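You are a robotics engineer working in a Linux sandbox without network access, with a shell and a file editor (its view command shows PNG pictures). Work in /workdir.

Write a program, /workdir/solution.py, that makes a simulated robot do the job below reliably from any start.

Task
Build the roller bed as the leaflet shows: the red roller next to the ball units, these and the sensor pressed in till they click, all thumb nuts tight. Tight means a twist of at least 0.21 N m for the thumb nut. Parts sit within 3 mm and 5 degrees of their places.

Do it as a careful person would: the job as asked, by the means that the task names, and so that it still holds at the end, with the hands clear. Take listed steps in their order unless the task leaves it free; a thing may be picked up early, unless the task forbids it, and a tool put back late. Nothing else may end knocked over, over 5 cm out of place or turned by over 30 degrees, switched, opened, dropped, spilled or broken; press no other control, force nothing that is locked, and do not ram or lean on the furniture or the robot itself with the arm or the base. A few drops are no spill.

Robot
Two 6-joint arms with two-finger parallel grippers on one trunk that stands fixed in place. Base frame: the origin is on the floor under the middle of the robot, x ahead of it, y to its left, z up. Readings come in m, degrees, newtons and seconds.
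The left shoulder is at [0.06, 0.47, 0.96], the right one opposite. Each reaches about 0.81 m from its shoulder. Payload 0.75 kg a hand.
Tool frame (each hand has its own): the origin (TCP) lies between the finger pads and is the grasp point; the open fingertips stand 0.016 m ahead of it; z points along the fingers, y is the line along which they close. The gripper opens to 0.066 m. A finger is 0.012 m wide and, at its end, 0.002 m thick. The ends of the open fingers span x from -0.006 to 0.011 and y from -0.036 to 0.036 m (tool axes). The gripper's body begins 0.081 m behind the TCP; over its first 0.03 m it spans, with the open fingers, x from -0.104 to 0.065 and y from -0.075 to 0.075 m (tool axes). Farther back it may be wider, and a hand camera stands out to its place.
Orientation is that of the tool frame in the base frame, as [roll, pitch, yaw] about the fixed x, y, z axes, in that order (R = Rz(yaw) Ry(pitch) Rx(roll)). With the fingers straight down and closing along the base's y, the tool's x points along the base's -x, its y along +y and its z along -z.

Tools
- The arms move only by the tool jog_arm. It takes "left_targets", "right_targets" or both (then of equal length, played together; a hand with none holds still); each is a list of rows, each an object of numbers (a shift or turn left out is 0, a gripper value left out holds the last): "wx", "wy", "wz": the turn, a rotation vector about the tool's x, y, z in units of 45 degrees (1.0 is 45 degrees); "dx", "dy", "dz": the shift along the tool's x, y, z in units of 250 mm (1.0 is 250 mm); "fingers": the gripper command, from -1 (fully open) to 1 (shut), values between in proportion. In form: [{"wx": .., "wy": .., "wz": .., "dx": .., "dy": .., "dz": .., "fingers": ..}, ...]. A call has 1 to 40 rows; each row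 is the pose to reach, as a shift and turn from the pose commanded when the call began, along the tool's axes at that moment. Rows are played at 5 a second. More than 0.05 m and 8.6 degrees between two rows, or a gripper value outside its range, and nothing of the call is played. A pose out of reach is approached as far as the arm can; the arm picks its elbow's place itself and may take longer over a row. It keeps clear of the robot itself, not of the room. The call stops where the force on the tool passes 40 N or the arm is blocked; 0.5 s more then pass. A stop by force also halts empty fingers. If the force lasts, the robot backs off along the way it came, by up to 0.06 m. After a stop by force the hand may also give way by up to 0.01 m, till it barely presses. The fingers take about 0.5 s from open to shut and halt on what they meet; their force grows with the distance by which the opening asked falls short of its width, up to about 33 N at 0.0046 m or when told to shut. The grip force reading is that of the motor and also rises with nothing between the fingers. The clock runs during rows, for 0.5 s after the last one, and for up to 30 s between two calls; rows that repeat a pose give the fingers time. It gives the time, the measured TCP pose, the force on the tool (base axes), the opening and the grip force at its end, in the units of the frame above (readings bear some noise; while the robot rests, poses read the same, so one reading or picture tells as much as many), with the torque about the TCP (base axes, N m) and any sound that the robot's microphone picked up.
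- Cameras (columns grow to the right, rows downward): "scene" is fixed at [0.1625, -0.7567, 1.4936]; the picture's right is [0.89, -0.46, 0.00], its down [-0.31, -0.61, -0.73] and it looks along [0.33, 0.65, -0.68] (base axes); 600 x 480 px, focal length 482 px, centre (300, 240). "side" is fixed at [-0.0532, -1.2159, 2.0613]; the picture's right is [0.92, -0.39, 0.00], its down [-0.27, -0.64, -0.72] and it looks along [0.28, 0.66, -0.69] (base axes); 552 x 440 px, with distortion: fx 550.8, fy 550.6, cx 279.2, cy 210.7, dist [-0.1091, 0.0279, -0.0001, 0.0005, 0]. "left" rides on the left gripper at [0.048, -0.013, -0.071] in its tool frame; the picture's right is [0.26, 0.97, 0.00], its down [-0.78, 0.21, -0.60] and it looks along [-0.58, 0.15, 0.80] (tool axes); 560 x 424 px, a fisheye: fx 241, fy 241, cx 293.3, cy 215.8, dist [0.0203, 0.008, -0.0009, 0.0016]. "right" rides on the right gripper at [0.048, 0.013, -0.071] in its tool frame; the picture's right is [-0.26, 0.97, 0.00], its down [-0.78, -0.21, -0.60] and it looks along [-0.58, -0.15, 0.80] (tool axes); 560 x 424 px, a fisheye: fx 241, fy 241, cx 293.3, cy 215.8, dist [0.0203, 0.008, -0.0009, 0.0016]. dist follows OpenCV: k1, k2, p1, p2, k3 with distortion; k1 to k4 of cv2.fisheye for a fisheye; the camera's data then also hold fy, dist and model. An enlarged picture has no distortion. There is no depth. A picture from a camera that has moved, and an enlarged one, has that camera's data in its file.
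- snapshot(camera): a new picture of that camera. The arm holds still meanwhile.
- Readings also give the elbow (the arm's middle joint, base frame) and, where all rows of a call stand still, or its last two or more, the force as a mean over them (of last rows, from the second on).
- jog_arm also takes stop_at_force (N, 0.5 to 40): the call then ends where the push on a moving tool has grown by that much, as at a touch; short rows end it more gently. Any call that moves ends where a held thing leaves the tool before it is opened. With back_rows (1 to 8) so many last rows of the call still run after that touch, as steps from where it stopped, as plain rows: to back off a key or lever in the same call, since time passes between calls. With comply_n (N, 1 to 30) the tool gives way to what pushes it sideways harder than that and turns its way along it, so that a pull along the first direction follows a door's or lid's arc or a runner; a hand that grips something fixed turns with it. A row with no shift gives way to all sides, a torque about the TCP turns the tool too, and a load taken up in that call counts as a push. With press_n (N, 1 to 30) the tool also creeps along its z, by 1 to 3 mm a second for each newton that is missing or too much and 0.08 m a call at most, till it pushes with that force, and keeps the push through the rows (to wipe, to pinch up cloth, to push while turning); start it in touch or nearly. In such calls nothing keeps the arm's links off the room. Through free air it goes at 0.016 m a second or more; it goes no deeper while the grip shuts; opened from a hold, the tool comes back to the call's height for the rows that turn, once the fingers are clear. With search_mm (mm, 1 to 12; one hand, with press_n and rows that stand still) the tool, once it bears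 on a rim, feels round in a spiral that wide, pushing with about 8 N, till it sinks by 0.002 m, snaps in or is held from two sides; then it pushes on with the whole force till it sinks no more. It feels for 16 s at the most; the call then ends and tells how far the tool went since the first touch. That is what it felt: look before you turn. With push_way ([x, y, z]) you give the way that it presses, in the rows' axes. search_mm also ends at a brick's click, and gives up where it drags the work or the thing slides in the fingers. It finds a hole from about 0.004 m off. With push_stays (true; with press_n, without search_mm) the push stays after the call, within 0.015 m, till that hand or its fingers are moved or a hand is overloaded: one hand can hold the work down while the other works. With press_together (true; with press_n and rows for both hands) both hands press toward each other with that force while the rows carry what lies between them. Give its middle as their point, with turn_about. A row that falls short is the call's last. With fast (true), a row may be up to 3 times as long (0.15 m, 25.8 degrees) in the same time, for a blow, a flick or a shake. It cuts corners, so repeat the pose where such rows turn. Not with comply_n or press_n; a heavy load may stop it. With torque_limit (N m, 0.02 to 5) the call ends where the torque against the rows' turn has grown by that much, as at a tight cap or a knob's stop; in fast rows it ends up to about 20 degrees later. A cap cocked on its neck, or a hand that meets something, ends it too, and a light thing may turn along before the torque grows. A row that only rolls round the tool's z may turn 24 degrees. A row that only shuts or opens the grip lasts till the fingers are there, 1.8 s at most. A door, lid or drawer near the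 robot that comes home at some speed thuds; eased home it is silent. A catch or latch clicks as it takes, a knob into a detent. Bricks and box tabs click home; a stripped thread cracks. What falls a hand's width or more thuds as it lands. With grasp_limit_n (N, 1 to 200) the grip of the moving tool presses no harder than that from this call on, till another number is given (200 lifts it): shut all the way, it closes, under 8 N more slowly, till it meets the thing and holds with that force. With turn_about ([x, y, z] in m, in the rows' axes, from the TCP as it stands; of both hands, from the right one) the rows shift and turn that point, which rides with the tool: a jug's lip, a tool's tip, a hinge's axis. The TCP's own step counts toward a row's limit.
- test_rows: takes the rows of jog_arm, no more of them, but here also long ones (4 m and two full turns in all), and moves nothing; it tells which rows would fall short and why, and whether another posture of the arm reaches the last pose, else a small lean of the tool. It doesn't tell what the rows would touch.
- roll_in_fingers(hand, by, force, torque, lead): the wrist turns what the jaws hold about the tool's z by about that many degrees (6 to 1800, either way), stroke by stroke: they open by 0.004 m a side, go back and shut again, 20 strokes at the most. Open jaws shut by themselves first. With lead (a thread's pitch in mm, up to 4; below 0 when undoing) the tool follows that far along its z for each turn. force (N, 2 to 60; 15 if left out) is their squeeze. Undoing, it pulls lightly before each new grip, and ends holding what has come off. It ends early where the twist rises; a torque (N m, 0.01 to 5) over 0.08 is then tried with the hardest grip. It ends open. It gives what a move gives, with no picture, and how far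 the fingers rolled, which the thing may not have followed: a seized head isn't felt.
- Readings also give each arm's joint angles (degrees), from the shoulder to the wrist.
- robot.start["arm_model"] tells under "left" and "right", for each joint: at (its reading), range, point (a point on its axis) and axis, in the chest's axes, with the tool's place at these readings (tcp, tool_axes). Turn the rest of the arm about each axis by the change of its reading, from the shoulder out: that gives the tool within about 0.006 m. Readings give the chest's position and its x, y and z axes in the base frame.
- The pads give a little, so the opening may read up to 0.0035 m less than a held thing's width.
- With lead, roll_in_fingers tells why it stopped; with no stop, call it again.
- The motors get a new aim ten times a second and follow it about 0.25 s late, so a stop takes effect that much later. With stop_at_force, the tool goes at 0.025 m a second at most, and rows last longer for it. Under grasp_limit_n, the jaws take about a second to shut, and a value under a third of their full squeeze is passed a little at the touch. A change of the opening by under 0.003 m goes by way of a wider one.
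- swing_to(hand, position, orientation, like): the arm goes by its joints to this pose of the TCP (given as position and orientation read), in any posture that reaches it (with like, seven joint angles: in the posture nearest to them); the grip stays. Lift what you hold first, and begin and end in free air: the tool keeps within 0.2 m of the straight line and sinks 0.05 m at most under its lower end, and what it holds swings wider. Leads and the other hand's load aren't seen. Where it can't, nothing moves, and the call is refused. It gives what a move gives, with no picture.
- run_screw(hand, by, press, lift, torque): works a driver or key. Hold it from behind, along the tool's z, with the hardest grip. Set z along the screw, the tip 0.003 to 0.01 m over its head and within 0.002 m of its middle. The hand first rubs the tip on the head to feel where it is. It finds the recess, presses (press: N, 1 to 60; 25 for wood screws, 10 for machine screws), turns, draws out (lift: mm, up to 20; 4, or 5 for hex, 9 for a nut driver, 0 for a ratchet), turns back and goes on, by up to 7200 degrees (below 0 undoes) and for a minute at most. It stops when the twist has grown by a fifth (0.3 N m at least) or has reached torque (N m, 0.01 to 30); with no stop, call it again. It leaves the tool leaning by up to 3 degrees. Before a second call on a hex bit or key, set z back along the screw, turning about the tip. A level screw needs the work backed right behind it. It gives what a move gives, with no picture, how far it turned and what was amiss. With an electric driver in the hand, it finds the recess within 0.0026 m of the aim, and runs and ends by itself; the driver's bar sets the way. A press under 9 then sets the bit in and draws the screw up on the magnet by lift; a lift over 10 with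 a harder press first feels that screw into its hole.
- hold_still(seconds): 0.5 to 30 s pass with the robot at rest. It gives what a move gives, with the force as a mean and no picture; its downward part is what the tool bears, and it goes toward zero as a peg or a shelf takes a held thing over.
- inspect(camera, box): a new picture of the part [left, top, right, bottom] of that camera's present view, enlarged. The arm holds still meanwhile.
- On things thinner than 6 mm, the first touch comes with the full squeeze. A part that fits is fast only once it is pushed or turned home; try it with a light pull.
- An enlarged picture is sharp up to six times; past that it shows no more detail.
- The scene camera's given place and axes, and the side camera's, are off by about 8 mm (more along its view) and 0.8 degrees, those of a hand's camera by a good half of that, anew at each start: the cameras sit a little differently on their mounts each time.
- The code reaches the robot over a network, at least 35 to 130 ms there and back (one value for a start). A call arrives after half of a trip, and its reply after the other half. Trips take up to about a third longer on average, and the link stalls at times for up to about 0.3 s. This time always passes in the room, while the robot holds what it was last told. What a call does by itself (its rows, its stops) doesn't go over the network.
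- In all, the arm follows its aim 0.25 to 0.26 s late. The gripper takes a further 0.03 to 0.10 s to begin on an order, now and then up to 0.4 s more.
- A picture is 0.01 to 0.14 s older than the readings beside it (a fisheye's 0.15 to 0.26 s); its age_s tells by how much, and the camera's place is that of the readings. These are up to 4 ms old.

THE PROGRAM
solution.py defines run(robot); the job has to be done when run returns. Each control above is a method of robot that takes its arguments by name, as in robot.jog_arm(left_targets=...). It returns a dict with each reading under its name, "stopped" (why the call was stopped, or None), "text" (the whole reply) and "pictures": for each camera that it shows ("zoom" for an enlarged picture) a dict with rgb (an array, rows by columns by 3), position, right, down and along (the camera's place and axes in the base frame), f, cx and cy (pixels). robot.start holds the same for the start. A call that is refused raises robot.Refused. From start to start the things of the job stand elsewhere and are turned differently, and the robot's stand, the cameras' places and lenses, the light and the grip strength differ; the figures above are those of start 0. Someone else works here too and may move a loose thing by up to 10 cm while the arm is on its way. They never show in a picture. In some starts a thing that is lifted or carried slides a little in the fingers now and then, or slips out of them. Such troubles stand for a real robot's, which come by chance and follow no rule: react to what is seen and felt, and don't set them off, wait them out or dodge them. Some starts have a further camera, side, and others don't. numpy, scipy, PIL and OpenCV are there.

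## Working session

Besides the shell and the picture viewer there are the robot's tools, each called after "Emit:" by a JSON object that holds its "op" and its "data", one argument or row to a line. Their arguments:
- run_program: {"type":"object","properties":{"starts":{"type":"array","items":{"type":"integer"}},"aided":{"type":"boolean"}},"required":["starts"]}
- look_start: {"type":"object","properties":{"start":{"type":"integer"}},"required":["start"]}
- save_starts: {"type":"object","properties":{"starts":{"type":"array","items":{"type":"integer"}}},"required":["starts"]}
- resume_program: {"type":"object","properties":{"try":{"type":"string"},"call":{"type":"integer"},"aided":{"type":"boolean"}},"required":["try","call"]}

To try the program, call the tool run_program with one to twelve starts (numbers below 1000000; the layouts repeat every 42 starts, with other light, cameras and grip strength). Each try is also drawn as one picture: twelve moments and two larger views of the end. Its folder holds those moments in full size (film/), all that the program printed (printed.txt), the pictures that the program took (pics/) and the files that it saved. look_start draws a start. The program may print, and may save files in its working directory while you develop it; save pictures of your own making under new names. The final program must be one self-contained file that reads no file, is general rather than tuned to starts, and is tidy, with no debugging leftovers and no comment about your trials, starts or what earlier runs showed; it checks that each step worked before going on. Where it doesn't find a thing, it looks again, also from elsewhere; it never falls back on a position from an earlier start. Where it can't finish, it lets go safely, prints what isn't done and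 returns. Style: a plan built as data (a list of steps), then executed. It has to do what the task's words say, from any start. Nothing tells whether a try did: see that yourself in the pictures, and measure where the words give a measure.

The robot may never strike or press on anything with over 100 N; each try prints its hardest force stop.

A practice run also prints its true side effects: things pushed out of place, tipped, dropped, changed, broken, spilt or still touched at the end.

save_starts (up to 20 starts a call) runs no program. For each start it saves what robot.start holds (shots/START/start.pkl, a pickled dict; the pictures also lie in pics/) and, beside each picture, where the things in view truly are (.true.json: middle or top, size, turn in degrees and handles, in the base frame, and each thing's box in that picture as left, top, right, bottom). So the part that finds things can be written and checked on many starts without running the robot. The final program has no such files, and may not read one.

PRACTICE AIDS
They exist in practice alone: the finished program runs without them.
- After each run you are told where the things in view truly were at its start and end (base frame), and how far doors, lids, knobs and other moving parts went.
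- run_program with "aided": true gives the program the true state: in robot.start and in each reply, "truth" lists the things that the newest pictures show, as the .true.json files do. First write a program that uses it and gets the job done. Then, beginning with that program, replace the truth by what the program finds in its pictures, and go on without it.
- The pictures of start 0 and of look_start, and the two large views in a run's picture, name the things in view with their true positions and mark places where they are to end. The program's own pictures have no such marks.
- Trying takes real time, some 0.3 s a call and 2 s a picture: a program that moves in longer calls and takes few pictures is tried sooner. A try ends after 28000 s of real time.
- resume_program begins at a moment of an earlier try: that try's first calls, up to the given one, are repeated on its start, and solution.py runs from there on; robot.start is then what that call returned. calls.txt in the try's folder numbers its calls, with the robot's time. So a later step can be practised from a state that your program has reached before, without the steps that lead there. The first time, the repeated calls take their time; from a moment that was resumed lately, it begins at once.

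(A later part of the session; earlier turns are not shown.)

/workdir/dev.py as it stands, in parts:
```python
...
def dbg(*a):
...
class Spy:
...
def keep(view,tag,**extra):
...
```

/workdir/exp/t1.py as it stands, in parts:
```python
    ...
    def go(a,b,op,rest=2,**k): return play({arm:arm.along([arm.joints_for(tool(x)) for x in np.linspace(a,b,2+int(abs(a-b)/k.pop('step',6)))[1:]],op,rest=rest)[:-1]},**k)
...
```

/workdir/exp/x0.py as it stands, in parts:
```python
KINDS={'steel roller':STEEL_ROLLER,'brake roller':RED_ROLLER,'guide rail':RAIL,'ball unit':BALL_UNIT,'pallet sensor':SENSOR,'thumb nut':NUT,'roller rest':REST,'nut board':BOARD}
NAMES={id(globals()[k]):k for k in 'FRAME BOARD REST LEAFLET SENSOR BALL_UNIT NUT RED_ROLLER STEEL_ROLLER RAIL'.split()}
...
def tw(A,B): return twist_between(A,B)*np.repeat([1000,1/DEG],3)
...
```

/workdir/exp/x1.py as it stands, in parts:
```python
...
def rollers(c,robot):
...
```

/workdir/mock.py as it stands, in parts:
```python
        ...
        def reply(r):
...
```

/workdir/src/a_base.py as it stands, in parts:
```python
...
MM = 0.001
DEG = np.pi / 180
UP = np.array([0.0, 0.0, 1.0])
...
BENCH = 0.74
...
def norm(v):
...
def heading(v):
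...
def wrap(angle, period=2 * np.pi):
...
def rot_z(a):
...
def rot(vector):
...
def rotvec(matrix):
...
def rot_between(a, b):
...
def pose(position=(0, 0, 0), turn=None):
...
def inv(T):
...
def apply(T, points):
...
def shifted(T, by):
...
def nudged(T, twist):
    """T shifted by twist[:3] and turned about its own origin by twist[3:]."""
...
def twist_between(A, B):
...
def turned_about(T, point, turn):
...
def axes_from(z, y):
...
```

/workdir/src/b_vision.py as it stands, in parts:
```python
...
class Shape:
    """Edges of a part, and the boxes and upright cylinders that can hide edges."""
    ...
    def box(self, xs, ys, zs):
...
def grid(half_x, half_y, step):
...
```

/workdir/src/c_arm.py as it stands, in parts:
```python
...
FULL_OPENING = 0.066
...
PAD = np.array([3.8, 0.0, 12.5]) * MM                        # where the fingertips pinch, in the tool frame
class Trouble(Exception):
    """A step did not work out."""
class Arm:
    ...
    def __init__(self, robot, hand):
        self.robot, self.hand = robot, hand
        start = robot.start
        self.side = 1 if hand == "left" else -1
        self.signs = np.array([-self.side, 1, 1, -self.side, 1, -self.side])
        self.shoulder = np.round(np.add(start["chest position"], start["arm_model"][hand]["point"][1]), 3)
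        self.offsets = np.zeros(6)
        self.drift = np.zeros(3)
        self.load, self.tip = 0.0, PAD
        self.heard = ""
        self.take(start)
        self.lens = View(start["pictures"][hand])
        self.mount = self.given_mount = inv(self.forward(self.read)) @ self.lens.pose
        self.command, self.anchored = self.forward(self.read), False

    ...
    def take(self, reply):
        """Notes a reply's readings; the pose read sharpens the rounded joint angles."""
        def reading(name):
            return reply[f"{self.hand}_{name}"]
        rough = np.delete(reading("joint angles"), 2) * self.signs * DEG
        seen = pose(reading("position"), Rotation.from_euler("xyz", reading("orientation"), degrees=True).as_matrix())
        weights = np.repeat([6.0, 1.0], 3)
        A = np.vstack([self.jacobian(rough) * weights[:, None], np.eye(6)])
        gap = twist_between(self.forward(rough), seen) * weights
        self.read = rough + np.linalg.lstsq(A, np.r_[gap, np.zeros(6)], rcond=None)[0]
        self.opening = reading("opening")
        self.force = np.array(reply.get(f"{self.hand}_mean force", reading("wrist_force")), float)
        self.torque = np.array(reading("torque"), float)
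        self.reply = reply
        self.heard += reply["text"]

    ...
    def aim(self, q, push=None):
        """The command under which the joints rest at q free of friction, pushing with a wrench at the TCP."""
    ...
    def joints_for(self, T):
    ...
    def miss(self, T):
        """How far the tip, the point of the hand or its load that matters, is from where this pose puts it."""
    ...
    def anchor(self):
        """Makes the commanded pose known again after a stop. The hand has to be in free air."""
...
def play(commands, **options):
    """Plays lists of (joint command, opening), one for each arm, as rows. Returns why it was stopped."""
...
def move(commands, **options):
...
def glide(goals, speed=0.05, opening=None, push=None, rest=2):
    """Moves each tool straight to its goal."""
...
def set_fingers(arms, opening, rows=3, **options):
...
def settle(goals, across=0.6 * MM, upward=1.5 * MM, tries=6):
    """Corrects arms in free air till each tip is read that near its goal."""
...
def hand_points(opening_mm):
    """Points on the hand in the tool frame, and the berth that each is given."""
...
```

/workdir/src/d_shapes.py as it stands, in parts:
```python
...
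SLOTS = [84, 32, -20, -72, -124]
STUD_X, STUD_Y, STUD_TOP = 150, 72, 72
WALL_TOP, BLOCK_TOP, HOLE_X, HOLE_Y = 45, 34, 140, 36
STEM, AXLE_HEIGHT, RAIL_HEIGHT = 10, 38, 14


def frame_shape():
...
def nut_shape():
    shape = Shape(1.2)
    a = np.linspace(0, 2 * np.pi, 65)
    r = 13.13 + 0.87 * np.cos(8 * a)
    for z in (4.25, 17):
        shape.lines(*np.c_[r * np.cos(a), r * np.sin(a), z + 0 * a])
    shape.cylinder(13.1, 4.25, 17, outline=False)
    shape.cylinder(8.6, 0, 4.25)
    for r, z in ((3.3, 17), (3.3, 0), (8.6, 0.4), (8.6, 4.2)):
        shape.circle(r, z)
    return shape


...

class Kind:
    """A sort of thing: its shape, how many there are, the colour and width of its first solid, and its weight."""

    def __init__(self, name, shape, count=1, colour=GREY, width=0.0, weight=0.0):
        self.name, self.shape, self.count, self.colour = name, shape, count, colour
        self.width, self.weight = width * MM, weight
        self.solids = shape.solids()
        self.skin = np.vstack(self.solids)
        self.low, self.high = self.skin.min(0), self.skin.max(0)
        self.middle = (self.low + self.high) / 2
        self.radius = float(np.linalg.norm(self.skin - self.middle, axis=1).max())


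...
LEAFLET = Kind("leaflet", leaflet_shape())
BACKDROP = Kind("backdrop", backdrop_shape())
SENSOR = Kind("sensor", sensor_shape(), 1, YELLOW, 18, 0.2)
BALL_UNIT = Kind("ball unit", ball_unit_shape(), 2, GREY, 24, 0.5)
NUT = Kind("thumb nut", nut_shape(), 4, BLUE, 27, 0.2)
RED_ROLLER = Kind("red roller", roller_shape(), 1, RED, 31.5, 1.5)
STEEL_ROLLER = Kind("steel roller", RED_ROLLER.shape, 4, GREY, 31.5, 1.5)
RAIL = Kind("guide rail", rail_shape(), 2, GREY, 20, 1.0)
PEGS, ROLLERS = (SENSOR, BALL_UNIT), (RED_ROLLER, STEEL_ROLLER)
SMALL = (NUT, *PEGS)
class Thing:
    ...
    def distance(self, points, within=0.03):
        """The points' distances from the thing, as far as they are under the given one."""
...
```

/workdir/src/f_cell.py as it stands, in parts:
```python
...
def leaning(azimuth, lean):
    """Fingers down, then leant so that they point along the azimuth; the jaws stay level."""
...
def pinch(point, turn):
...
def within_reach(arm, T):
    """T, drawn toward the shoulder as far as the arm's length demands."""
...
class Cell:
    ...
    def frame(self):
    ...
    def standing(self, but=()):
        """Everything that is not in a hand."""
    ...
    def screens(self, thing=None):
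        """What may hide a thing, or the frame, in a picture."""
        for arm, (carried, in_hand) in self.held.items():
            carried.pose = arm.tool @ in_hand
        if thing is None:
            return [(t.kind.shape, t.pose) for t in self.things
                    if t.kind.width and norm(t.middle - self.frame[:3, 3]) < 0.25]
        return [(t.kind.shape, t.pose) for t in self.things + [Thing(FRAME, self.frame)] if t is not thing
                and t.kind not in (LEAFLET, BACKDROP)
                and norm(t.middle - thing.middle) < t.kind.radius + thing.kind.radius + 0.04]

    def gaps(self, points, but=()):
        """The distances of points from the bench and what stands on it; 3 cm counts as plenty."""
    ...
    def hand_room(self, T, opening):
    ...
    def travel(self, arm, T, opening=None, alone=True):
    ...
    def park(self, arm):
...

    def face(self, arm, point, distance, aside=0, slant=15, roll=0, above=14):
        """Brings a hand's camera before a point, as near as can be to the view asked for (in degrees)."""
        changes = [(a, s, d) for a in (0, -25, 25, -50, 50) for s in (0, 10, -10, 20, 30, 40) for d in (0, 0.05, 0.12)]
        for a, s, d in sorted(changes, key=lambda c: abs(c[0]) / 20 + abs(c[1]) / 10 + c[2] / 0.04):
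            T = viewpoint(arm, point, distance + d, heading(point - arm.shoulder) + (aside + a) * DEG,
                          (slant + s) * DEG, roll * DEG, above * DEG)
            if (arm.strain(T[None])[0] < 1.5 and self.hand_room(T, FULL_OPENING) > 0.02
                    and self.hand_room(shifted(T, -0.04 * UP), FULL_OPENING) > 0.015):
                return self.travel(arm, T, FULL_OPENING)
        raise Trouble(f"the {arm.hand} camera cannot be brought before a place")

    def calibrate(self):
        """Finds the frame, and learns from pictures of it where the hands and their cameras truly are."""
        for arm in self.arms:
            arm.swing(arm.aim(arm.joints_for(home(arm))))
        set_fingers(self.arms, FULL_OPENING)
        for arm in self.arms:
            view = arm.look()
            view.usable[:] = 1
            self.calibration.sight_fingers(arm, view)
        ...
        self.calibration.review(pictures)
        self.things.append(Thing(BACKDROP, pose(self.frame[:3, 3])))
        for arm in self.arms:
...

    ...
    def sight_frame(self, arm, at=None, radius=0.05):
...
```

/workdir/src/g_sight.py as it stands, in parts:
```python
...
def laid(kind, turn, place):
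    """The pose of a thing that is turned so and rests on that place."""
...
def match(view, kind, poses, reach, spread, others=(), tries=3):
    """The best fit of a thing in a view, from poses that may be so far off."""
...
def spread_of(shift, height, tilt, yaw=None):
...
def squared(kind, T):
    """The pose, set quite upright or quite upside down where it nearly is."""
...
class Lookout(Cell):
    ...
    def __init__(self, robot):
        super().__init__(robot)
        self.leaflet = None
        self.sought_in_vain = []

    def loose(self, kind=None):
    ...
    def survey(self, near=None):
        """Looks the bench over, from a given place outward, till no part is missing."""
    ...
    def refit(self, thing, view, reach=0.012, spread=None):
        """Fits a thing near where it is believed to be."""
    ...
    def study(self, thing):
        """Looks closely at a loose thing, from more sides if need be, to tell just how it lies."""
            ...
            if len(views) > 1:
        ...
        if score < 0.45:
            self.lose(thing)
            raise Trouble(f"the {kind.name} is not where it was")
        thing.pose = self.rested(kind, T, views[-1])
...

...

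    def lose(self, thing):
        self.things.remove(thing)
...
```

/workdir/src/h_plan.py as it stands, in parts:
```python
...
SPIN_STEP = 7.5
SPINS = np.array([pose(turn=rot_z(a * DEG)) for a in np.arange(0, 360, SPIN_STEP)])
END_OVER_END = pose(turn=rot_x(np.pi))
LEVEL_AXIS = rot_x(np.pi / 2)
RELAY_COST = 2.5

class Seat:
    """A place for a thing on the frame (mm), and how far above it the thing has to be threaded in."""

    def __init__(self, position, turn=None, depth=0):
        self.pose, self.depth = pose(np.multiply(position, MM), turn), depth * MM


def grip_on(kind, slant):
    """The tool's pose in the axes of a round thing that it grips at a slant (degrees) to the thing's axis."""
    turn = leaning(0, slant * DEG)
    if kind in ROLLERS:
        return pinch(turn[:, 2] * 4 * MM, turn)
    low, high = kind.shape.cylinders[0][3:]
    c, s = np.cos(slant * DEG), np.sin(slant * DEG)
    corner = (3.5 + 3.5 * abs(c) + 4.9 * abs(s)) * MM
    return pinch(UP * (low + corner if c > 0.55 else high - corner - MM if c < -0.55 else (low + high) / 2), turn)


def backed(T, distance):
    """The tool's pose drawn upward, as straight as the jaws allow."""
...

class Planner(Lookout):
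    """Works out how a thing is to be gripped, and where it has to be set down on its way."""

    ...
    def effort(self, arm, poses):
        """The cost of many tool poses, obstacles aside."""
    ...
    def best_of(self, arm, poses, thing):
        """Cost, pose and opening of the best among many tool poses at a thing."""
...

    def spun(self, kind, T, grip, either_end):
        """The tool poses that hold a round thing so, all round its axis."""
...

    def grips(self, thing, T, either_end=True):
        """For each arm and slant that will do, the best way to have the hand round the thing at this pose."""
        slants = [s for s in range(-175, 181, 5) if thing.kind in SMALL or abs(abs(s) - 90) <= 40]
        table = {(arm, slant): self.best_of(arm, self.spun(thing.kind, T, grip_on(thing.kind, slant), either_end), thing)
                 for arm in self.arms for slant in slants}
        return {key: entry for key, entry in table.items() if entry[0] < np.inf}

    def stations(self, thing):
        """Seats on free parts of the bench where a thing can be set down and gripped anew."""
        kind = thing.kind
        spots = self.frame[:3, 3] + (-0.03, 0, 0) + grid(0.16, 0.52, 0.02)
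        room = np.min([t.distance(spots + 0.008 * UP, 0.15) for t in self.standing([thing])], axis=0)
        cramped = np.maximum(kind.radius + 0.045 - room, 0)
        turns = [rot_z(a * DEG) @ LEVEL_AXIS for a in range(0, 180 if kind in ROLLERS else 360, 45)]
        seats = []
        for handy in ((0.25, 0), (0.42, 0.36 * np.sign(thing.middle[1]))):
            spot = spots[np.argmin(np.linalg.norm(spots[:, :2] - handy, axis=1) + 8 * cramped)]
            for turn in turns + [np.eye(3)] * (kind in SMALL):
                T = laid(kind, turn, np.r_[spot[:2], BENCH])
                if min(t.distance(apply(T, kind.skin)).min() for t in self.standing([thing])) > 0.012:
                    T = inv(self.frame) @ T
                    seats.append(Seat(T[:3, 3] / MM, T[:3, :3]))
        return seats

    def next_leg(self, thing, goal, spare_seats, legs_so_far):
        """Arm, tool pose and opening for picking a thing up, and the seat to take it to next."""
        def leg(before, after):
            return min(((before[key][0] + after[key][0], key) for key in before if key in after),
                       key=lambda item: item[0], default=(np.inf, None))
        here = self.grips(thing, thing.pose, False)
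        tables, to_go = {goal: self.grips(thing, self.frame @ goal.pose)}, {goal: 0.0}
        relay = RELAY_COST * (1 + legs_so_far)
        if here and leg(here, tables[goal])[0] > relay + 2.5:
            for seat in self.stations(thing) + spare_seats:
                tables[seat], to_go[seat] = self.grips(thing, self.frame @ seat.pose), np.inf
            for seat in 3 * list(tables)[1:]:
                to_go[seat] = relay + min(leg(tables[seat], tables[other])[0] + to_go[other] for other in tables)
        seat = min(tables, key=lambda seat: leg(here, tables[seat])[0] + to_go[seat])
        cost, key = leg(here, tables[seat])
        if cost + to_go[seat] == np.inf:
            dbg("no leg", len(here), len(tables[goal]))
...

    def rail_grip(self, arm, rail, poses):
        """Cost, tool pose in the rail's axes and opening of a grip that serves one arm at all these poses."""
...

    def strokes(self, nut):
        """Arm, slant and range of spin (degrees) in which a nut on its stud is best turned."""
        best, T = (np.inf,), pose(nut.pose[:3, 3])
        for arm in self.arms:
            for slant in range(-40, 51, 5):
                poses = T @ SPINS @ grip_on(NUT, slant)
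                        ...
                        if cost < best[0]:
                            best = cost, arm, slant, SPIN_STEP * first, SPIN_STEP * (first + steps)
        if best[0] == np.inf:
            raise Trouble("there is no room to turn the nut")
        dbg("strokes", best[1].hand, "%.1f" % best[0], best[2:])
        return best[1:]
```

```bash
cd /workdir && cat > src/i_skills.py <<'E'


# ---------------------------------------------------------------- handling

RING = [(0, 0)] + [(r * np.cos(a), r * np.sin(a)) for r in (1.0, 2.0) for a in np.arange(7) * 2.69 + r]


def pushing(newtons):
    return np.array([0, 0, -newtons, 0, 0, 0.0])


def working_point(arm, thing):
    """The point of a thing, in its own axes, that this arm has to bring to its place."""
    return np.array([-arm.side * STUD_X * MM * (thing.kind is RAIL), 0, 0])


def long_axis(kind, T):
    return T[:3, 0 if kind is RAIL else 2]


def jaws_level(in_hand):
    """The tool's pose in the axes of a round thing, spun so that the jaws close along the thing's y."""
    grip = inv(in_hand)
    return pose(turn=rot_z(np.pi / 2 - heading(grip[:, 1]))) @ grip


class Handler(Planner):
    """Picks things up, carries them, threads them in and lets them go."""

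    def holds(self, arm):
        kind = self.held[arm][0].kind
        return -4.5 * MM < arm.opening - kind.width < (6.5 if kind is RAIL else 2.5) * MM

    def hold(self, arm, thing, T):
        self.held[arm] = thing, inv(arm.tool) @ T
        arm.tip, arm.load = apply(self.held[arm][1], working_point(arm, thing)), thing.kind.weight

    def unhand(self, arm):
        if arm in self.held:
            thing, in_hand = self.held.pop(arm)
            thing.pose = arm.tool @ in_hand
        arm.tip, arm.load = PAD, 0.0

    def close_look(self, arm, thing, reach, spread=None):
        """Fits a thing in an enlarged picture of what is near the hand."""
        at = apply(thing.pose, 0.9 * working_point(arm, thing) + thing.kind.middle)
        view = arm.look(at, reach + (0.04 if thing.kind is RAIL else thing.kind.radius + 0.006))
        fit = self.refit(thing, view, reach, spread)
        dbg("close", arm.hand, thing.kind.name, "%.2f n %d" % (fit.score, fit.count), tw(thing.pose, fit.pose))
        keep(view, "close", items=[(NAMES[id(thing.kind)], fit.pose), ("FRAME", self.frame)])
        return fit

    def look_in_hand(self, arm):
        """Notes how the thing now sits in the fingers."""
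        thing, in_hand = self.held[arm]
        if not self.holds(arm):
            raise Trouble(f"the {thing.kind.name} has left the fingers")
        pads, jaws = apply(arm.tool, PAD), arm.tool[:3, 1]
        spread = spread_of(2, 2, 5, 12) * ((1, 1, 1, 0.6, 0.1, 0.25) if thing.kind is RAIL else 1)
        believed = thing.pose = arm.tool @ in_hand
        fit = self.close_look(arm, thing, 3 * MM, spread)
        if fit.score < 0.55:
            turns = range(-60, 61, 10) if thing.kind in SMALL else range(-15, 16, 5)
            poses = [shifted(turned_about(believed, pads, rot(jaws * a * DEG)), z * MM * UP)
                     for a in turns for z in (-10, -5, 0, 5)]
            view = arm.look(pads, min(thing.kind.radius, 0.07) + 0.02)
            fit = max(fit, match(view, thing.kind, poses, 0.012, spread, (), 6), key=lambda fit: fit.score)
            dbg("wider", "%.2f" % fit.score, tw(believed, fit.pose))
            keep(view, "wider", items=[(NAMES[id(thing.kind)], fit.pose)])
        if fit.score < 0.3:
            raise Trouble(f"the {thing.kind.name} is not to be made out in the fingers")
        self.hold(arm, thing, fit.pose)

    def grasp(self, thing, grips):
        """Shuts the fingers on a thing. grips: for each arm, the tool's pose and the opening."""
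        kind, goals, seen = thing.kind, {}, {}
        for arm, (T, opening) in grips.items():
            self.travel(arm, backed(T, 0.035), opening, alone=len(grips) == 1)
        self.astray = thing
        for arm, (T, _) in grips.items():
            fit = self.close_look(arm, thing, 0.012)
            seen[arm] = squared(kind, fit.pose)
            core = apply(inv(thing.pose) @ T, PAD) * (1 if kind is RAIL else UP)
            shift = apply(seen[arm], core) - apply(thing.pose, core)
            if fit.score < 0.35 or norm(shift) > 0.012:
                raise Trouble(f"the {kind.name} is not under the hand")
            turn = rot_between(long_axis(kind, thing.pose), long_axis(kind, seen[arm]))
            goals[arm] = shifted(turned_about(T, apply(T, PAD), turn), shift)
        for height, across, upward in ((0.018, 1.2 * MM, 4 * MM), (0, 0.9 * MM, 1.0 * MM)):
            stage = {arm: backed(T, height) for arm, T in goals.items()}
            glide(stage, 0.03)
            settle(stage, across, upward, 4)
        dbg("at grip", *[arm.miss(T) / MM for arm, T in goals.items()])
        if any(norm(arm.miss(T)) > 5 * MM for arm, T in goals.items()):
            raise Trouble(f"the fingers do not get round the {kind.name}")
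        set_fingers(grips, 0.0, 4)
        for arm, T in seen.items():
            jaws = arm.tool[:3, 1]
            self.hold(arm, thing, T if kind is RAIL else shifted(T, jaws * (jaws @ (arm.tool - T)[:3, 3])))
        dbg("shut", [arm.opening / MM for arm in grips])
        if not all(self.holds(arm) for arm in grips):
            raise Trouble(f"the fingers have missed the {kind.name}")

    def pick(self, thing, grips):
        self.grasp(thing, grips)
        self.lift(grips, 0.012, 0.02)
        self.lift(grips, 0.028)
        for arm in grips:
            self.look_in_hand(arm)

    def lift(self, arms, height, speed=0.06):
        glide({arm: within_reach(arm, shifted(arm.tool, height * UP)) for arm in arms}, speed, rest=1)

    def let_go(self, openings):
        for arm in openings:
            self.unhand(arm)
        move({arm: [(arm.aim(arm.q), None)] + [(arm.aim(arm.q), opening)] * 4 for arm, opening in openings.items()})
        glide({arm: within_reach(arm, backed(arm.tool, 0.035)) for arm in openings}, 0.03, rest=1)

    def aimed(self, arm, T, goal):
        """The tool pose near T that gives the held thing the goal's place and axis."""
        thing, in_hand = self.held[arm]
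        axis = (T @ in_hand)[:3, 2]
        turn = rotvec(rot_between(axis, goal[:3, 2] * np.sign(axis @ goal[:3, 2])))
        T = nudged(T, np.r_[0, 0, 0, goal[:3, 0] * (turn @ goal[:3, 0]) if thing.kind is RAIL else turn])
        return shifted(T, apply(goal, working_point(arm, thing)) - apply(T, arm.tip))

    def thread_in(self, thing, tools, seat):
        """Lowers a held thing onto its seat. Where it catches, it is lifted, seen anew and tried a little aside."""
        def above(height, aside=0, arms=tools):
            return {arm: shifted(self.aimed(arm, tools[arm], self.frame @ seat.pose), height * UP + aside)
                    for arm in arms}

        def caught():
            return [arm for arm, T in above(passed).items() if arm.miss(T)[2] < 0]

        for ledge in seat.ledges:
            passed, stuck = 5.5 * MM if thing.kind in ROLLERS else ledge - 3.2 * MM, list(tools)
            for x, y in RING:
                aside = self.frame[:3, :3] @ (x, y, 0) * MM * (1 if ledge == seat.ledges[0] else 0.6)
                if ledge == seat.ledges[0]:
                    glide(above(ledge + 4 * MM, 0, stuck), 0.04)
                    for arm in stuck:
                        self.sight_frame(arm)
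                        self.look_in_hand(arm)
                hover = above(ledge + 2.5 * MM, aside, stuck)
                glide(hover, 0.02)
                settle(hover, 0.45 * MM, 1.5 * MM, 8 if ledge == seat.ledges[0] else 2)
                dbg("hover", *[arm.miss(T) / MM for arm, T in hover.items()], true_of(self, thing))
                for push in (0, 3):
                    glide(above(max(passed - 5 * MM, 0), aside), 0.012, push=pushing(push))
                    dbg("lowered" if not push else "pushed", *[arm.miss(T) / MM for arm, T in above(0).items()], *[arm.force for arm in tools])
                    stuck = caught()
                    if not stuck:
                        break
                if not stuck:
                    break
            else:
                raise Trouble(f"the {thing.kind.name} does not go in")
        glide(above(-0.5 * MM), 0.025, push=pushing(1))
        dbg("down", *[arm.miss(T) / MM for arm, T in above(0).items()], *[arm.force for arm in tools])

    def press(self, arm, T, forces):
        """Pushes harder and harder toward a pose till a click is heard."""
        for force in forces:
            if not arm.heard_click:
                play({arm: arm.along([arm.joints_for(T)], push=pushing(force), rest=3)[:-1]})
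                dbg("press", force, arm.miss(T) / MM, arm.force)

    def place(self, arm, seat):
        """Takes the held round thing to a seat and leaves it there."""
        thing, in_hand = self.held[arm]
        goal = shifted(self.frame @ seat.pose, 1.5 * MM * UP)
        cost, T, opening = self.best_of(arm, spun(thing.kind, goal, jaws_level(in_hand), True), thing)
        if cost == np.inf:
            raise Trouble(f"the {thing.kind.name} sits badly in the fingers")
        self.travel(arm, within_reach(arm, shifted(T, (max(seat.ledges, default=0) + 0.02) * UP)))
        arm.heard_click = False
        if seat.ledges:
            self.thread_in(thing, {arm: T}, seat)
        else:
            self.look_in_hand(arm)
            glide({arm: self.aimed(arm, T, shifted(goal, -4.5 * MM * UP))}, 0.02)
            dbg("set down", arm.miss(self.aimed(arm, T, self.frame @ seat.pose)) / MM, arm.force)
        if seat.ledges and thing.kind in PEGS:
            self.press(arm, self.aimed(arm, T, self.frame @ seat.pose), (6, 11, 16, 21))
            if arm.heard_click:
                self.build_in(thing, seat)
        self.let_go({arm: opening})

    def build_in(self, thing, seat):
        thing.pose, thing.built_in, seat.holder = self.frame @ seat.pose, True, thing

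    def bring(self, thing, goals, spare_seats=()):
        """Takes a round thing to one of these seats, setting it down and gripping it anew where it has to."""
        for legs in range(6):
            arm, T, opening, seat = self.next_leg(thing, goals, spare_seats, legs)
            self.pick(thing, {arm: (T, opening)})
            self.place(arm, seat)
            if seat in goals:
                return arm
            self.study(thing)
        raise Trouble(f"the {thing.kind.name} cannot be turned the right way")

    def put_down(self):
        """Lays down what is held, just as it is held: on a free part of the bench, or else right below."""
        arms = list(self.held)
        arm, (thing, in_hand) = arms[0], self.held[arms[0]]
        if thing.kind is not RAIL:
            with contextlib.suppress(Trouble):
                self.lift(arms, 0.02)
                self.travel(arm, self.over_free_spot(arm))
        goals = {}
        for arm in arms:
            skin = apply(arm.tool @ self.held[arm][1], thing.kind.skin)
            near = skin[np.linalg.norm(skin - arm.tool[:3, 3], axis=1) < 0.09]
            points = np.vstack([near, apply(arm.tool, hand_points(round(arm.opening / MM))[0])])
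            drop = next(d for d in np.arange(0, 1, MM) if self.gaps(points - d * UP).min() < MM)
            goals[arm] = within_reach(arm, shifted(arm.tool, -drop * UP))
        glide(goals, 0.03)

    def free_hands(self):
        """After a mishap: lays down what is still held, opens the fingers and draws the hands up."""
        for arm in list(self.held):
            if not self.holds(arm):
                self.unhand(arm)
        if self.held:
            with contextlib.suppress(Trouble):
                self.put_down()
        low = [arm for arm in self.arms if arm in self.held or arm.tool[2, 3] < BENCH + 0.12]
        if low:
            self.let_go({arm: min(arm.opening + 0.009, FULL_OPENING) for arm in low})


# ---------------------------------------------------------------- building

THREAD_PITCH = 1.0 * MM
SNUG_TORQUE, FIRM_TORQUE, TIGHT_TORQUE = 0.15, 0.33, 0.25     # N m; the last is enough where the grip slips sooner
SHORT_STROKE = 22.5


class Fitter(Handler):
    """The skills that the leaflet's steps call for."""

    def sits(self, thing, seat, slack=3 * MM):
        """Looks, from more sides if need be, whether a thing is on its seat."""
        kind = thing.kind
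        for aside in (0, 45, -45):
            middle = apply(self.frame @ seat.pose, kind.middle)
            arm = self.arm_at_hand(middle)
            self.face(arm, middle, 0.17 + 1.1 * kind.radius, aside, 35, 0, 20)
            self.sight_frame(arm)
            view, goal = arm.look(middle, kind.radius + 0.02), self.frame @ seat.pose
            spread = spread_of(2, 2, 2, 20 if kind is NUT else 2)
            fit = match(view, kind, [goal, thing.pose], 1.5 * MM, spread, self.screens(thing))
            askew = np.arccos(min(1, abs(long_axis(kind, fit.pose) @ long_axis(kind, goal))))
            dbg("seated?", kind.name, "%.2f" % fit.score, (inv(self.frame) @ fit.pose - seat.pose)[:3, 3] / MM, "%.1f" % (askew / DEG))
            keep(view, "seated", items=[(NAMES[id(kind)], fit.pose)])
            if fit.score > 0.4 and norm((fit.pose - goal)[:3, 3]) < slack and askew < min(5 * DEG, 4 * MM / kind.radius):
                return True
        return False

    def confirm(self, thing, seat):
        if not self.sits(thing, seat):
            raise Trouble(f"the {thing.kind.name} does not sit right")
        self.build_in(thing, seat)

    def begun(self, kind, seat):
        """The small part that stands on a seat without being fast yet, if there is one."""
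        goal = self.frame @ seat.pose
        return next((t for t in self.loose(kind) if norm((t.pose - goal)[:2, 3]) < 6 * MM and t.pose[2, 2] > 0.97), None)

    def on_bed(self, thing):
        own = apply(inv(self.frame) @ thing.pose, thing.kind.skin) / MM
        return bool(thing.kind.width) and np.any((np.abs(own[:, 0]) < 160) & (np.abs(own[:, 1]) < 78))

    def choose(self, kind, seat):
        """Picks the part for a seat, takes whatever else lies loose on the frame off it, and studies the part."""
        if not self.loose(kind):
            self.survey()
        if not self.loose(kind):
            raise Trouble(f"no {kind.name} is to be found")
        goal = (self.frame @ seat.pose)[:3, 3]
        thing = min(self.loose(kind), key=lambda t: t.tries - 3 * self.on_bed(t)
                    + (t.middle[0] if kind is RAIL else norm(t.middle - goal)))
        thing.tries += 1
        for other in self.loose():
            if other is not thing and other.kind is not RAIL and self.on_bed(other):
                self.study(other)
                if self.on_bed(other):
                    self.bring(other, self.stations(other))
        self.study(thing)
        return thing

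    def fit_peg(self, kind, seat):
        peg = self.begun(kind, seat)
        if peg is None or peg.tries % 3 == 2:
            peg = self.choose(kind, seat)
            self.bring(peg, [seat])
        if not peg.built_in:
            peg.tries += 1
            self.press_from_above(peg, seat)

    def press_from_above(self, peg, seat):
        """Presses a peg home with the fingertips on its top."""
        self.astray, opening = peg, 6 * MM
        if not self.sits(peg, seat, 6 * MM):
            raise Trouble(f"the {peg.kind.name} is not in its hole")
        top, arm = apply(self.frame @ seat.pose, peg.kind.high * UP), self.right
        turns = [leaning(azimuth * DEG, lean * DEG) for azimuth in range(0, 360, 10) for lean in range(0, 31, 5)]
        poses = np.array([pinch(top - turn[:, 2] * 2.5 * MM, turn) for turn in turns])
        T = poses[np.argmin(self.effort(arm, poses) + [9 * (self.hand_room(P, opening) < -3 * MM) for P in poses])]
        self.travel(arm, shifted(T, 0.04 * UP), opening)
        glide({arm: shifted(T, 8 * MM * UP)}, 0.03)
        settle({arm: shifted(T, 8 * MM * UP)})
        arm.heard_click = False
        glide({arm: T}, 0.012)
        self.press(arm, T, (6, 12, 18, 24))
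        if arm.heard_click:
            self.build_in(peg, seat)
        self.let_go({arm: opening})
        if not peg.built_in:
            raise Trouble(f"the {peg.kind.name} does not click")

    def fit_roller(self, kind, seat):
        roller = self.choose(kind, seat)
        self.bring(roller, [seat], [slot(x) for x in SLOTS if x * MM < seat.pose[0, 3] - MM])
        self.confirm(roller, seat)

    def fit_rail(self, kind, seat):
        rail = self.choose(kind, seat)
        if rail.pose[:3, 0] @ self.frame[:3, 0] < 0:
            rail.pose = rail.pose @ pose(turn=rot_z(np.pi))
        start, goal = rail.pose, self.frame @ seat.pose
        grips = {arm: self.rail_grip(arm, rail, [start, goal]) for arm in self.arms}
        if any(cost == np.inf for cost, _, _ in grips.values()):
            return self.slide_clear(rail)
        self.pick(rail, {arm: (start @ grip, opening) for arm, (_, grip, opening) in grips.items()})
        over = shifted(goal, (seat.ledges[0] + 0.014) * UP)
        for T in (pose(np.r_[start[:2, 3], over[2, 3]], rot_z(heading(start[:, 0]))), over):
            glide({arm: T @ grip for arm, (_, grip, _) in grips.items()}, 0.07)
        self.thread_in(rail, {arm: goal @ grip for arm, (_, grip, _) in grips.items()}, seat)
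        self.let_go({arm: opening + 4 * MM for arm, (_, _, opening) in grips.items()})
        self.confirm(rail, seat)

    def slide_clear(self, rail):
        """Slides a rail with one hand to where two can grip it."""
        along, across = (inv(self.frame) @ rail.pose)[:2, 3]
        goals = [self.frame @ pose((x, np.sign(across) * y, 0)) for y in (0.15, 0.135, 0.2) for x in (0, along)]
        for goal in goals:
            way = twist_between(rail.pose, goal)
            swept = np.vstack([apply(nudged(rail.pose, way * k), RAIL.skin) for k in (0.4, 0.7, 1)])
            if np.abs(way * (1, 1, 0, 0, 0, 0.16)).sum() < 0.02 or self.gaps(swept + 5 * MM * UP, [rail]).min() < 2 * MM:
                continue
            (cost, grip, opening), arm = min(((self.rail_grip(arm, rail, [rail.pose, goal]), arm) for arm in self.arms),
                                             key=lambda item: item[0][0])
            if cost < np.inf:
                self.grasp(rail, {arm: (rail.pose @ grip, opening)})
                glide({arm: goal @ grip}, 0.03)
                return self.let_go({arm: opening})
        raise Trouble("there is no room to grip the rail")

    def fit_nut(self, kind, seat):
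        nut = self.begun(kind, seat)
        if nut is None:
            nut = self.choose(kind, seat)
            self.bring(nut, [Seat(seat.pose[:3, 3] / MM + THREAD * UP, None, [STUD_TOP - NUT_SEAT - THREAD])])
        self.tighten(nut, seat)
        self.confirm(nut, seat)

    def tighten(self, nut, seat):
        """Runs a nut down its stud in long strokes, then turns it in short slow ones till the torque is there."""
        def tool(spin, sunk=0.0):
            return pose(nut.pose[:3, 3] - sunk * UP, rot_z(spin * DEG)) @ grip

        def spin_now():
            middle = (first + last) / 2
            return middle + wrap(heading((arm.tool @ inv(grip))[:, 0]) / DEG - middle, 360)

        def arc(end, pace, pitch=0.0):
            spins = np.linspace(spin_now(), end, 2 + int(abs(end - spin_now()) / pace))
            return [arm.joints_for(tool(spin, (spins[0] - spin) / 360 * pitch)) for spin in spins[1:]]

        def look():
            fit = self.close_look(arm, nut, 3 * MM, spread_of(2, 3, 2, 20))
            if fit.score < 0.4 or norm((fit.pose - self.frame @ seat.pose)[:2, 3]) > 5 * MM:
                self.astray = nut
                raise Trouble("the nut is not on its stud")
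            nut.pose = pose(fit.pose[:3, 3], rot_z(heading(fit.pose[:, 0])))
            return heading(fit.pose[:, 0]) / DEG

        self.astray, opening = None, NUT.width + 12 * MM
        arm, grip, last, first = self.strokes(nut, self.frame @ seat.pose)
        nut.pose = pose(np.r_[(self.frame @ seat.pose)[:2, 3], nut.pose[2, 3]])
        self.travel(arm, backed(tool(last), 0.03), opening)
        look()
        glide({arm: tool(last)}, 0.03)
        phase, turned, slow, stops, slips = look(), 0.0, 0, 0, 0
        for _ in range(200):
            start = last + SHORT_STROKE if slow else first
            move({arm: arm.along(arc(start, 15), opening, rest=2)}, fast=True)
            settle({arm: tool(start)}, 1.0 * MM, 1.5 * MM, 4 if slow else 2)
            set_fingers([arm], 0.0)
            high = (nut.pose - self.frame @ seat.pose)[2, 3] > 4.5 * MM
            path = arm.along(arc(last, 2.5 if slow else 8, THREAD_PITCH), 0.0, pushing(3 * high), rest=2)
            limit = SNUG_TORQUE if not slow else TIGHT_TORQUE if slips > 1 else FIRM_TORQUE
            stopped = "torque" in (play({arm: path[:-1]}, torque_limit=limit) or "")
            turn = start - spin_now()
            dbg("stroke %.0f of %.0f" % (turn, start - last), limit, stopped, arm.miss(tool(spin_now())) / MM, arm.force, arm.torque, "%.1f" % (arm.opening / MM), arm.reply[arm.hand + "_grasp_force"])
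            set_fingers([arm], opening)
            arm.anchor()
            before, phase = phase, look()
            slipped = abs(wrap(before - turn - phase, 360 / LOBES)) > 10
            dbg("nut", "%.1f" % wrap(before - turn - phase, 45), (inv(self.frame) @ nut.pose - seat.pose)[:3, 3] / MM, true_of(self, nut))
            stops = stops + 1 if slow and stopped else stops * slipped
            slips += bool(slow and slipped and not stopped)
            slow, turned = 4 if stopped or slipped else max(slow - 1, 0), turned + turn
            if stops == 2:
                return self.let_go({arm: opening})
            if turned > 360 * (THREAD + 5) or slips > 8:
                break
        raise Trouble("the nut does not come tight")

    def recover(self, seats):
        """After a mishap: frees the hands, seeks what went astray and makes sure of the rollers."""
        self.free_hands()
        thing, self.astray = self.astray, None
        if thing in self.loose():
            self.seek(thing)
        if thing and thing.kind not in SMALL and not any(t.kind is RAIL and t.built_in for t in self.things):
            for seat in seats:
                if seat.holder and seat.holder.kind in ROLLERS and not self.sits(seat.holder, seat):
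                    seat.holder.built_in, seat.holder = False, None
E
cat > src/j_main.py <<'E'


# ---------------------------------------------------------------- the plan

ATTEMPTS = 10


class Step:
    """What is to be done, by which skill, with which kind of part, and where."""

    def __init__(self, name, skill, kind=None, seat=None):
        self.name, self.skill, self.kind, self.seat = name, skill, kind, seat
        self.attempts, self.ran = 0, False

    @property
    def done(self):
        return self.seat.holder is not None if self.seat else self.ran

    def carry_out(self, fitter):
        self.attempts += 1
        self.skill(fitter, *((self.kind, self.seat) if self.seat else ()))
        self.ran = True


def make_plan():
    sides, ends = (("far", 1), ("near", -1)), (("left", -1), ("right", 1))
    return [
        Step("find the frame", Fitter.calibrate),
        Step("find the leaflet", Fitter.find_leaflet),
        Step("find the parts", Fitter.survey),
        Step("press in the sensor", Fitter.fit_peg, SENSOR, hole(0)),
        *(Step(f"press in the {name} ball unit", Fitter.fit_peg, BALL_UNIT, hole(side * HOLE_Y))
          for name, side in sides),
        Step("lay in the red roller", Fitter.fit_roller, RED_ROLLER, slot(SLOTS[0])),
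        *(Step(f"lay in steel roller {k}", Fitter.fit_roller, STEEL_ROLLER, slot(x))
          for k, x in enumerate(SLOTS[1:], 1)),
        *(Step(f"put on the {name} guide rail", Fitter.fit_rail, RAIL,
               Seat((0, side * STUD_Y, WALL_TOP), None, [STUD_TOP - WALL_TOP, RAIL_HEIGHT])) for name, side in sides),
        *(Step(f"tighten the {name} {which} thumb nut", Fitter.fit_nut, NUT,
               Seat((end * STUD_X, side * STUD_Y, NUT_SEAT))) for name, side in sides for which, end in ends),
    ]


def run(robot):
    robot = Spy(robot)
    fitter, plan = Fitter(robot), make_plan()
    mishaps = (Trouble, robot.Refused)
    while step := next((step for step in plan if not step.done), None):
        if step.attempts == ATTEMPTS:
            break
        try:
            dbg("STEP", step.name)
            robot.fitter = fitter
            step.carry_out(fitter)
        except mishaps as mishap:
            print(f"{step.name}: {mishap}")
            dbg("TROUBLE", mishap)
            with contextlib.suppress(*mishaps):
                fitter.recover([step.seat for step in plan if step.seat])
    for withdraw in (fitter.free_hands, lambda: fitter.park(fitter.left), lambda: fitter.park(fitter.right)):
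        with contextlib.suppress(*mishaps):
            withdraw()
    undone = [step.name for step in plan if not step.done]
    print("Not done: " + "; ".join(undone) if undone else "The roller bed is built.")
E
python3 - <<'E'
def sub(p,*pairs):
    s=open(p).read()
    for a,b in pairs:
        assert a in s,(p,a)
        s=s.replace(a,b)
    open(p,'w').write(s)
def between(p,a,b): s=open(p).read();return s[s.index(a):s.index(b) if b else None]
sub('src/c_arm.py',('self.heard = ""','self.heard_click = False'),('self.heard += reply["text"]','self.heard_click |= "snap" in reply["text"]'))
sub('src/d_shapes.py',("STEM, AXLE_HEIGHT, RAIL_HEIGHT = 10, 38, 14\n","STEM, AXLE_HEIGHT, RAIL_HEIGHT = 10, 38, 14\nNUT_SEAT, THREAD, LOBES = WALL_TOP + RAIL_HEIGHT, 6, 8\n"),("np.cos(8 * a)","np.cos(LOBES * a)"),
('class Kind:','''def deck_shape():
    """The deck that the arms stand on, from the robot's origin and with a margin."""
    shape = Shape(8)
    shape.box((100, 200), (-620, 620), (700, 825))
    return shape


class Kind:'''),('SENSOR = Kind','DECK = Kind("deck", deck_shape())\nSENSOR = Kind'))
sub('src/f_cell.py',("self.things.append(Thing(BACKDROP, pose(self.frame[:3, 3])))","self.things += [Thing(BACKDROP, pose(self.frame[:3, 3])), Thing(DECK, np.eye(4))]"),("(LEAFLET, BACKDROP)","(LEAFLET, BACKDROP, DECK)"),
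("    def face(self",'''    def arm_at_hand(self, point):
        return min(self.arms, key=lambda arm: norm(arm.tool[:3, 3] - point) + norm(arm.shoulder - point))

    def face(self'''))
p='src/h_plan.py'
sub(p,(between(p,'class Seat:','def grip_on'),'''class Seat:
    """A place for a thing (mm, in the frame's axes), and the heights above it at which the thing may catch."""

    def __init__(self, position, turn=None, ledges=()):
        self.pose, self.ledges = pose(np.multiply(position, MM), turn), [ledge * MM for ledge in ledges]
        self.holder = None


def hole(y):
    return Seat((HOLE_X, y, BLOCK_TOP - STEM), None, [STEM])


def slot(x):
    return Seat((x, 0, AXLE_HEIGHT), LEVEL_AXIS, [22])


'''),
(between(p,'    def spun(','    def grips('),''),
('class Planner(','''def spun(kind, T, grip, either_end):
    """The tool poses that hold a round thing so, all round its axis."""
    if abs(T[2, 2]) < 0.99:
        T = pose(T[:3, 3], axes_from(T[:3, 2], np.cross(UP, T[:3, 2])))
    ends = [np.eye(4), END_OVER_END] if either_end and kind in ROLLERS else [np.eye(4)]
    return np.concatenate([T @ end @ SPINS @ grip for end in ends])


class Planner('''),
(between(p,'    def grips(','    def rail_grip('),'''    def grips(self, thing, T, either_end=True):
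        """For each arm and slant that will do, the best way to have the hand round the thing at this pose."""
        kind = thing.kind
        table = {(arm, slant): self.best_of(arm, spun(kind, T, grip_on(kind, slant), either_end), thing)
                 for arm in self.arms for slant in range(-175, 181, 5) if kind in SMALL or abs(abs(slant) - 90) <= 45}
        return {key: entry for key, entry in table.items() if entry[0] < np.inf}

    def free_spots(self, thing, handy):
        """Spots on the bench; those near a handy place and with room for a thing come first."""
        spots = np.r_[self.frame[:2, 3], BENCH] + (-0.03, 0, 0) + grid(0.16, 0.52, 0.02)
        room = np.min([t.distance(spots + 0.008 * UP, 0.15) for t in self.standing([thing])], axis=0)
        cramped = np.maximum(thing.kind.radius + 0.045 - room, 0)
        return spots[np.argsort(np.linalg.norm(spots[:, :2] - handy[:2], axis=1) + 8 * cramped)]

    def stations(self, thing):
        """Seats on free parts of the bench where a thing can be set down and gripped anew."""
        kind, seats = thing.kind, []
        turns = [rot_z(a * DEG) @ LEVEL_AXIS for a in range(0, 180 if kind in ROLLERS else 360, 45)]
        for handy in ((0.25, 0), (0.42, 0.36 * np.sign(thing.middle[1]))):
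            spot = self.free_spots(thing, handy)[0]
            for turn in turns + [np.eye(3)] * (kind in SMALL):
                T = laid(kind, turn, spot)
                if min(t.distance(apply(T, kind.skin)).min() for t in self.standing([thing])) > 0.012:
                    T = inv(self.frame) @ T
                    seats.append(Seat(T[:3, 3] / MM, T[:3, :3]))
        return seats

    def over_free_spot(self, arm):
        """A tool pose, leaning as now, that has the held thing a little above a free part of the bench."""
        thing, in_hand = self.held[arm]
        turn = (arm.tool @ in_hand)[:3, :3]
        for spot in self.free_spots(thing, (0.42, 0.3 * arm.side))[:200:10]:
            poses = np.array([laid(thing.kind, spin[:3, :3] @ turn, spot + 6 * MM * UP) for spin in SPINS])
            cost, T, _ = self.best_of(arm, poses @ inv(in_hand), thing)
            if cost < np.inf:
                return shifted(T, 0.015 * UP)
        raise Trouble(f"there is no room to lay the {thing.kind.name} down")

    def next_leg(self, thing, goals, spare_seats, legs_so_far):
        """Arm, tool pose and opening for picking a thing up, and the seat to take it to next."""
        def leg(before, after):
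            return min(((before[key][0] + after[key][0], key) for key in before if key in after),
                       key=lambda item: item[0], default=(np.inf, None))

        here = self.grips(thing, thing.pose, False)
        tables = {goal: self.grips(thing, self.frame @ goal.pose) for goal in goals}
        to_go, relay = dict.fromkeys(goals, 0.0), RELAY_COST * (1 + legs_so_far)
        if here and min(leg(here, table)[0] for table in tables.values()) > relay + 2.5:
            stops = [*self.stations(thing), *spare_seats]
            for seat in stops:
                tables[seat], to_go[seat] = self.grips(thing, self.frame @ seat.pose), np.inf
            for seat in 3 * stops:
                to_go[seat] = relay + min(leg(tables[seat], tables[other])[0] + to_go[other] for other in tables)
        seat = min(tables, key=lambda seat: leg(here, tables[seat])[0] + to_go[seat])
        cost, key = leg(here, tables[seat])
        if cost + to_go[seat] == np.inf:
            dbg("no leg", len(here), [len(t) for t in tables.values()], thing.pose)
            raise Trouble(f"there is no room to grip the {thing.kind.name}")
        dbg("leg", thing.kind.name, key[0].hand, key[1], "cost %.1f+%.1f" % (here[key][0], tables[seat][key][0]), "then %.1f" % to_go[seat], seat.pose[:3, 3] / MM, seat.pose[:3, 2])
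        return key[0], here[key][1], here[key][2], seat

'''),
('''    def strokes(self, nut):
        """Arm, slant and range of spin (degrees) in which a nut on its stud is best turned."""
        best, T = (np.inf,), pose(nut.pose[:3, 3])''','''    def strokes(self, nut, seated):
        """Arm, grip and range of spin (degrees) in which a nut on its stud is best turned."""
        best, T = (np.inf,), pose(seated[:3, 3])'''),("range(-40, 51, 5)","range(-10, 51, 5)"),
("best = cost, arm, slant, SPIN_STEP","best = cost, arm, grip_on(NUT, slant), SPIN_STEP"),('"%.1f" % best[0], best[2:])','"%.1f slant %.0f" % (best[0], np.arcsin(best[2][0, 2]) / DEG), best[3:])'))
p='src/g_sight.py'
sub(p,(between(p,'    def lose(',None),'''    def seek(self, thing):
        """Finds a thing anew that is no longer known to be where it was."""
        self.things.remove(thing)
        self.survey(np.r_[thing.middle[:2], BENCH + 0.01])
        for found in self.loose(thing.kind):
            if norm(found.middle - thing.middle) < 0.02:
                found.tries = thing.tries
'''),("""            self.lose(thing)
""","""            self.astray = thing
            self.sought_in_vain.append((kind, thing.middle))
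"""),("        self.leaflet = None\n","        self.leaflet = self.astray = None\n"))
E
cat >> exp/x0.py <<'E'
def true_of(f,thing):
    for a,(t,h) in f.held.items(): t.pose=a.tool@h
    c=[t for t in f.robot.truth if KINDS.get(t['name']) is thing.kind and norm(t['centre']-thing.middle)<0.03]
    return ['%s y%.0f t%s'%(np.round(apply(inv(f.frame),t['centre'])*1000),t['yaw'],t.get('tilt')) for t in c]
E
```

```text
(no output)
```

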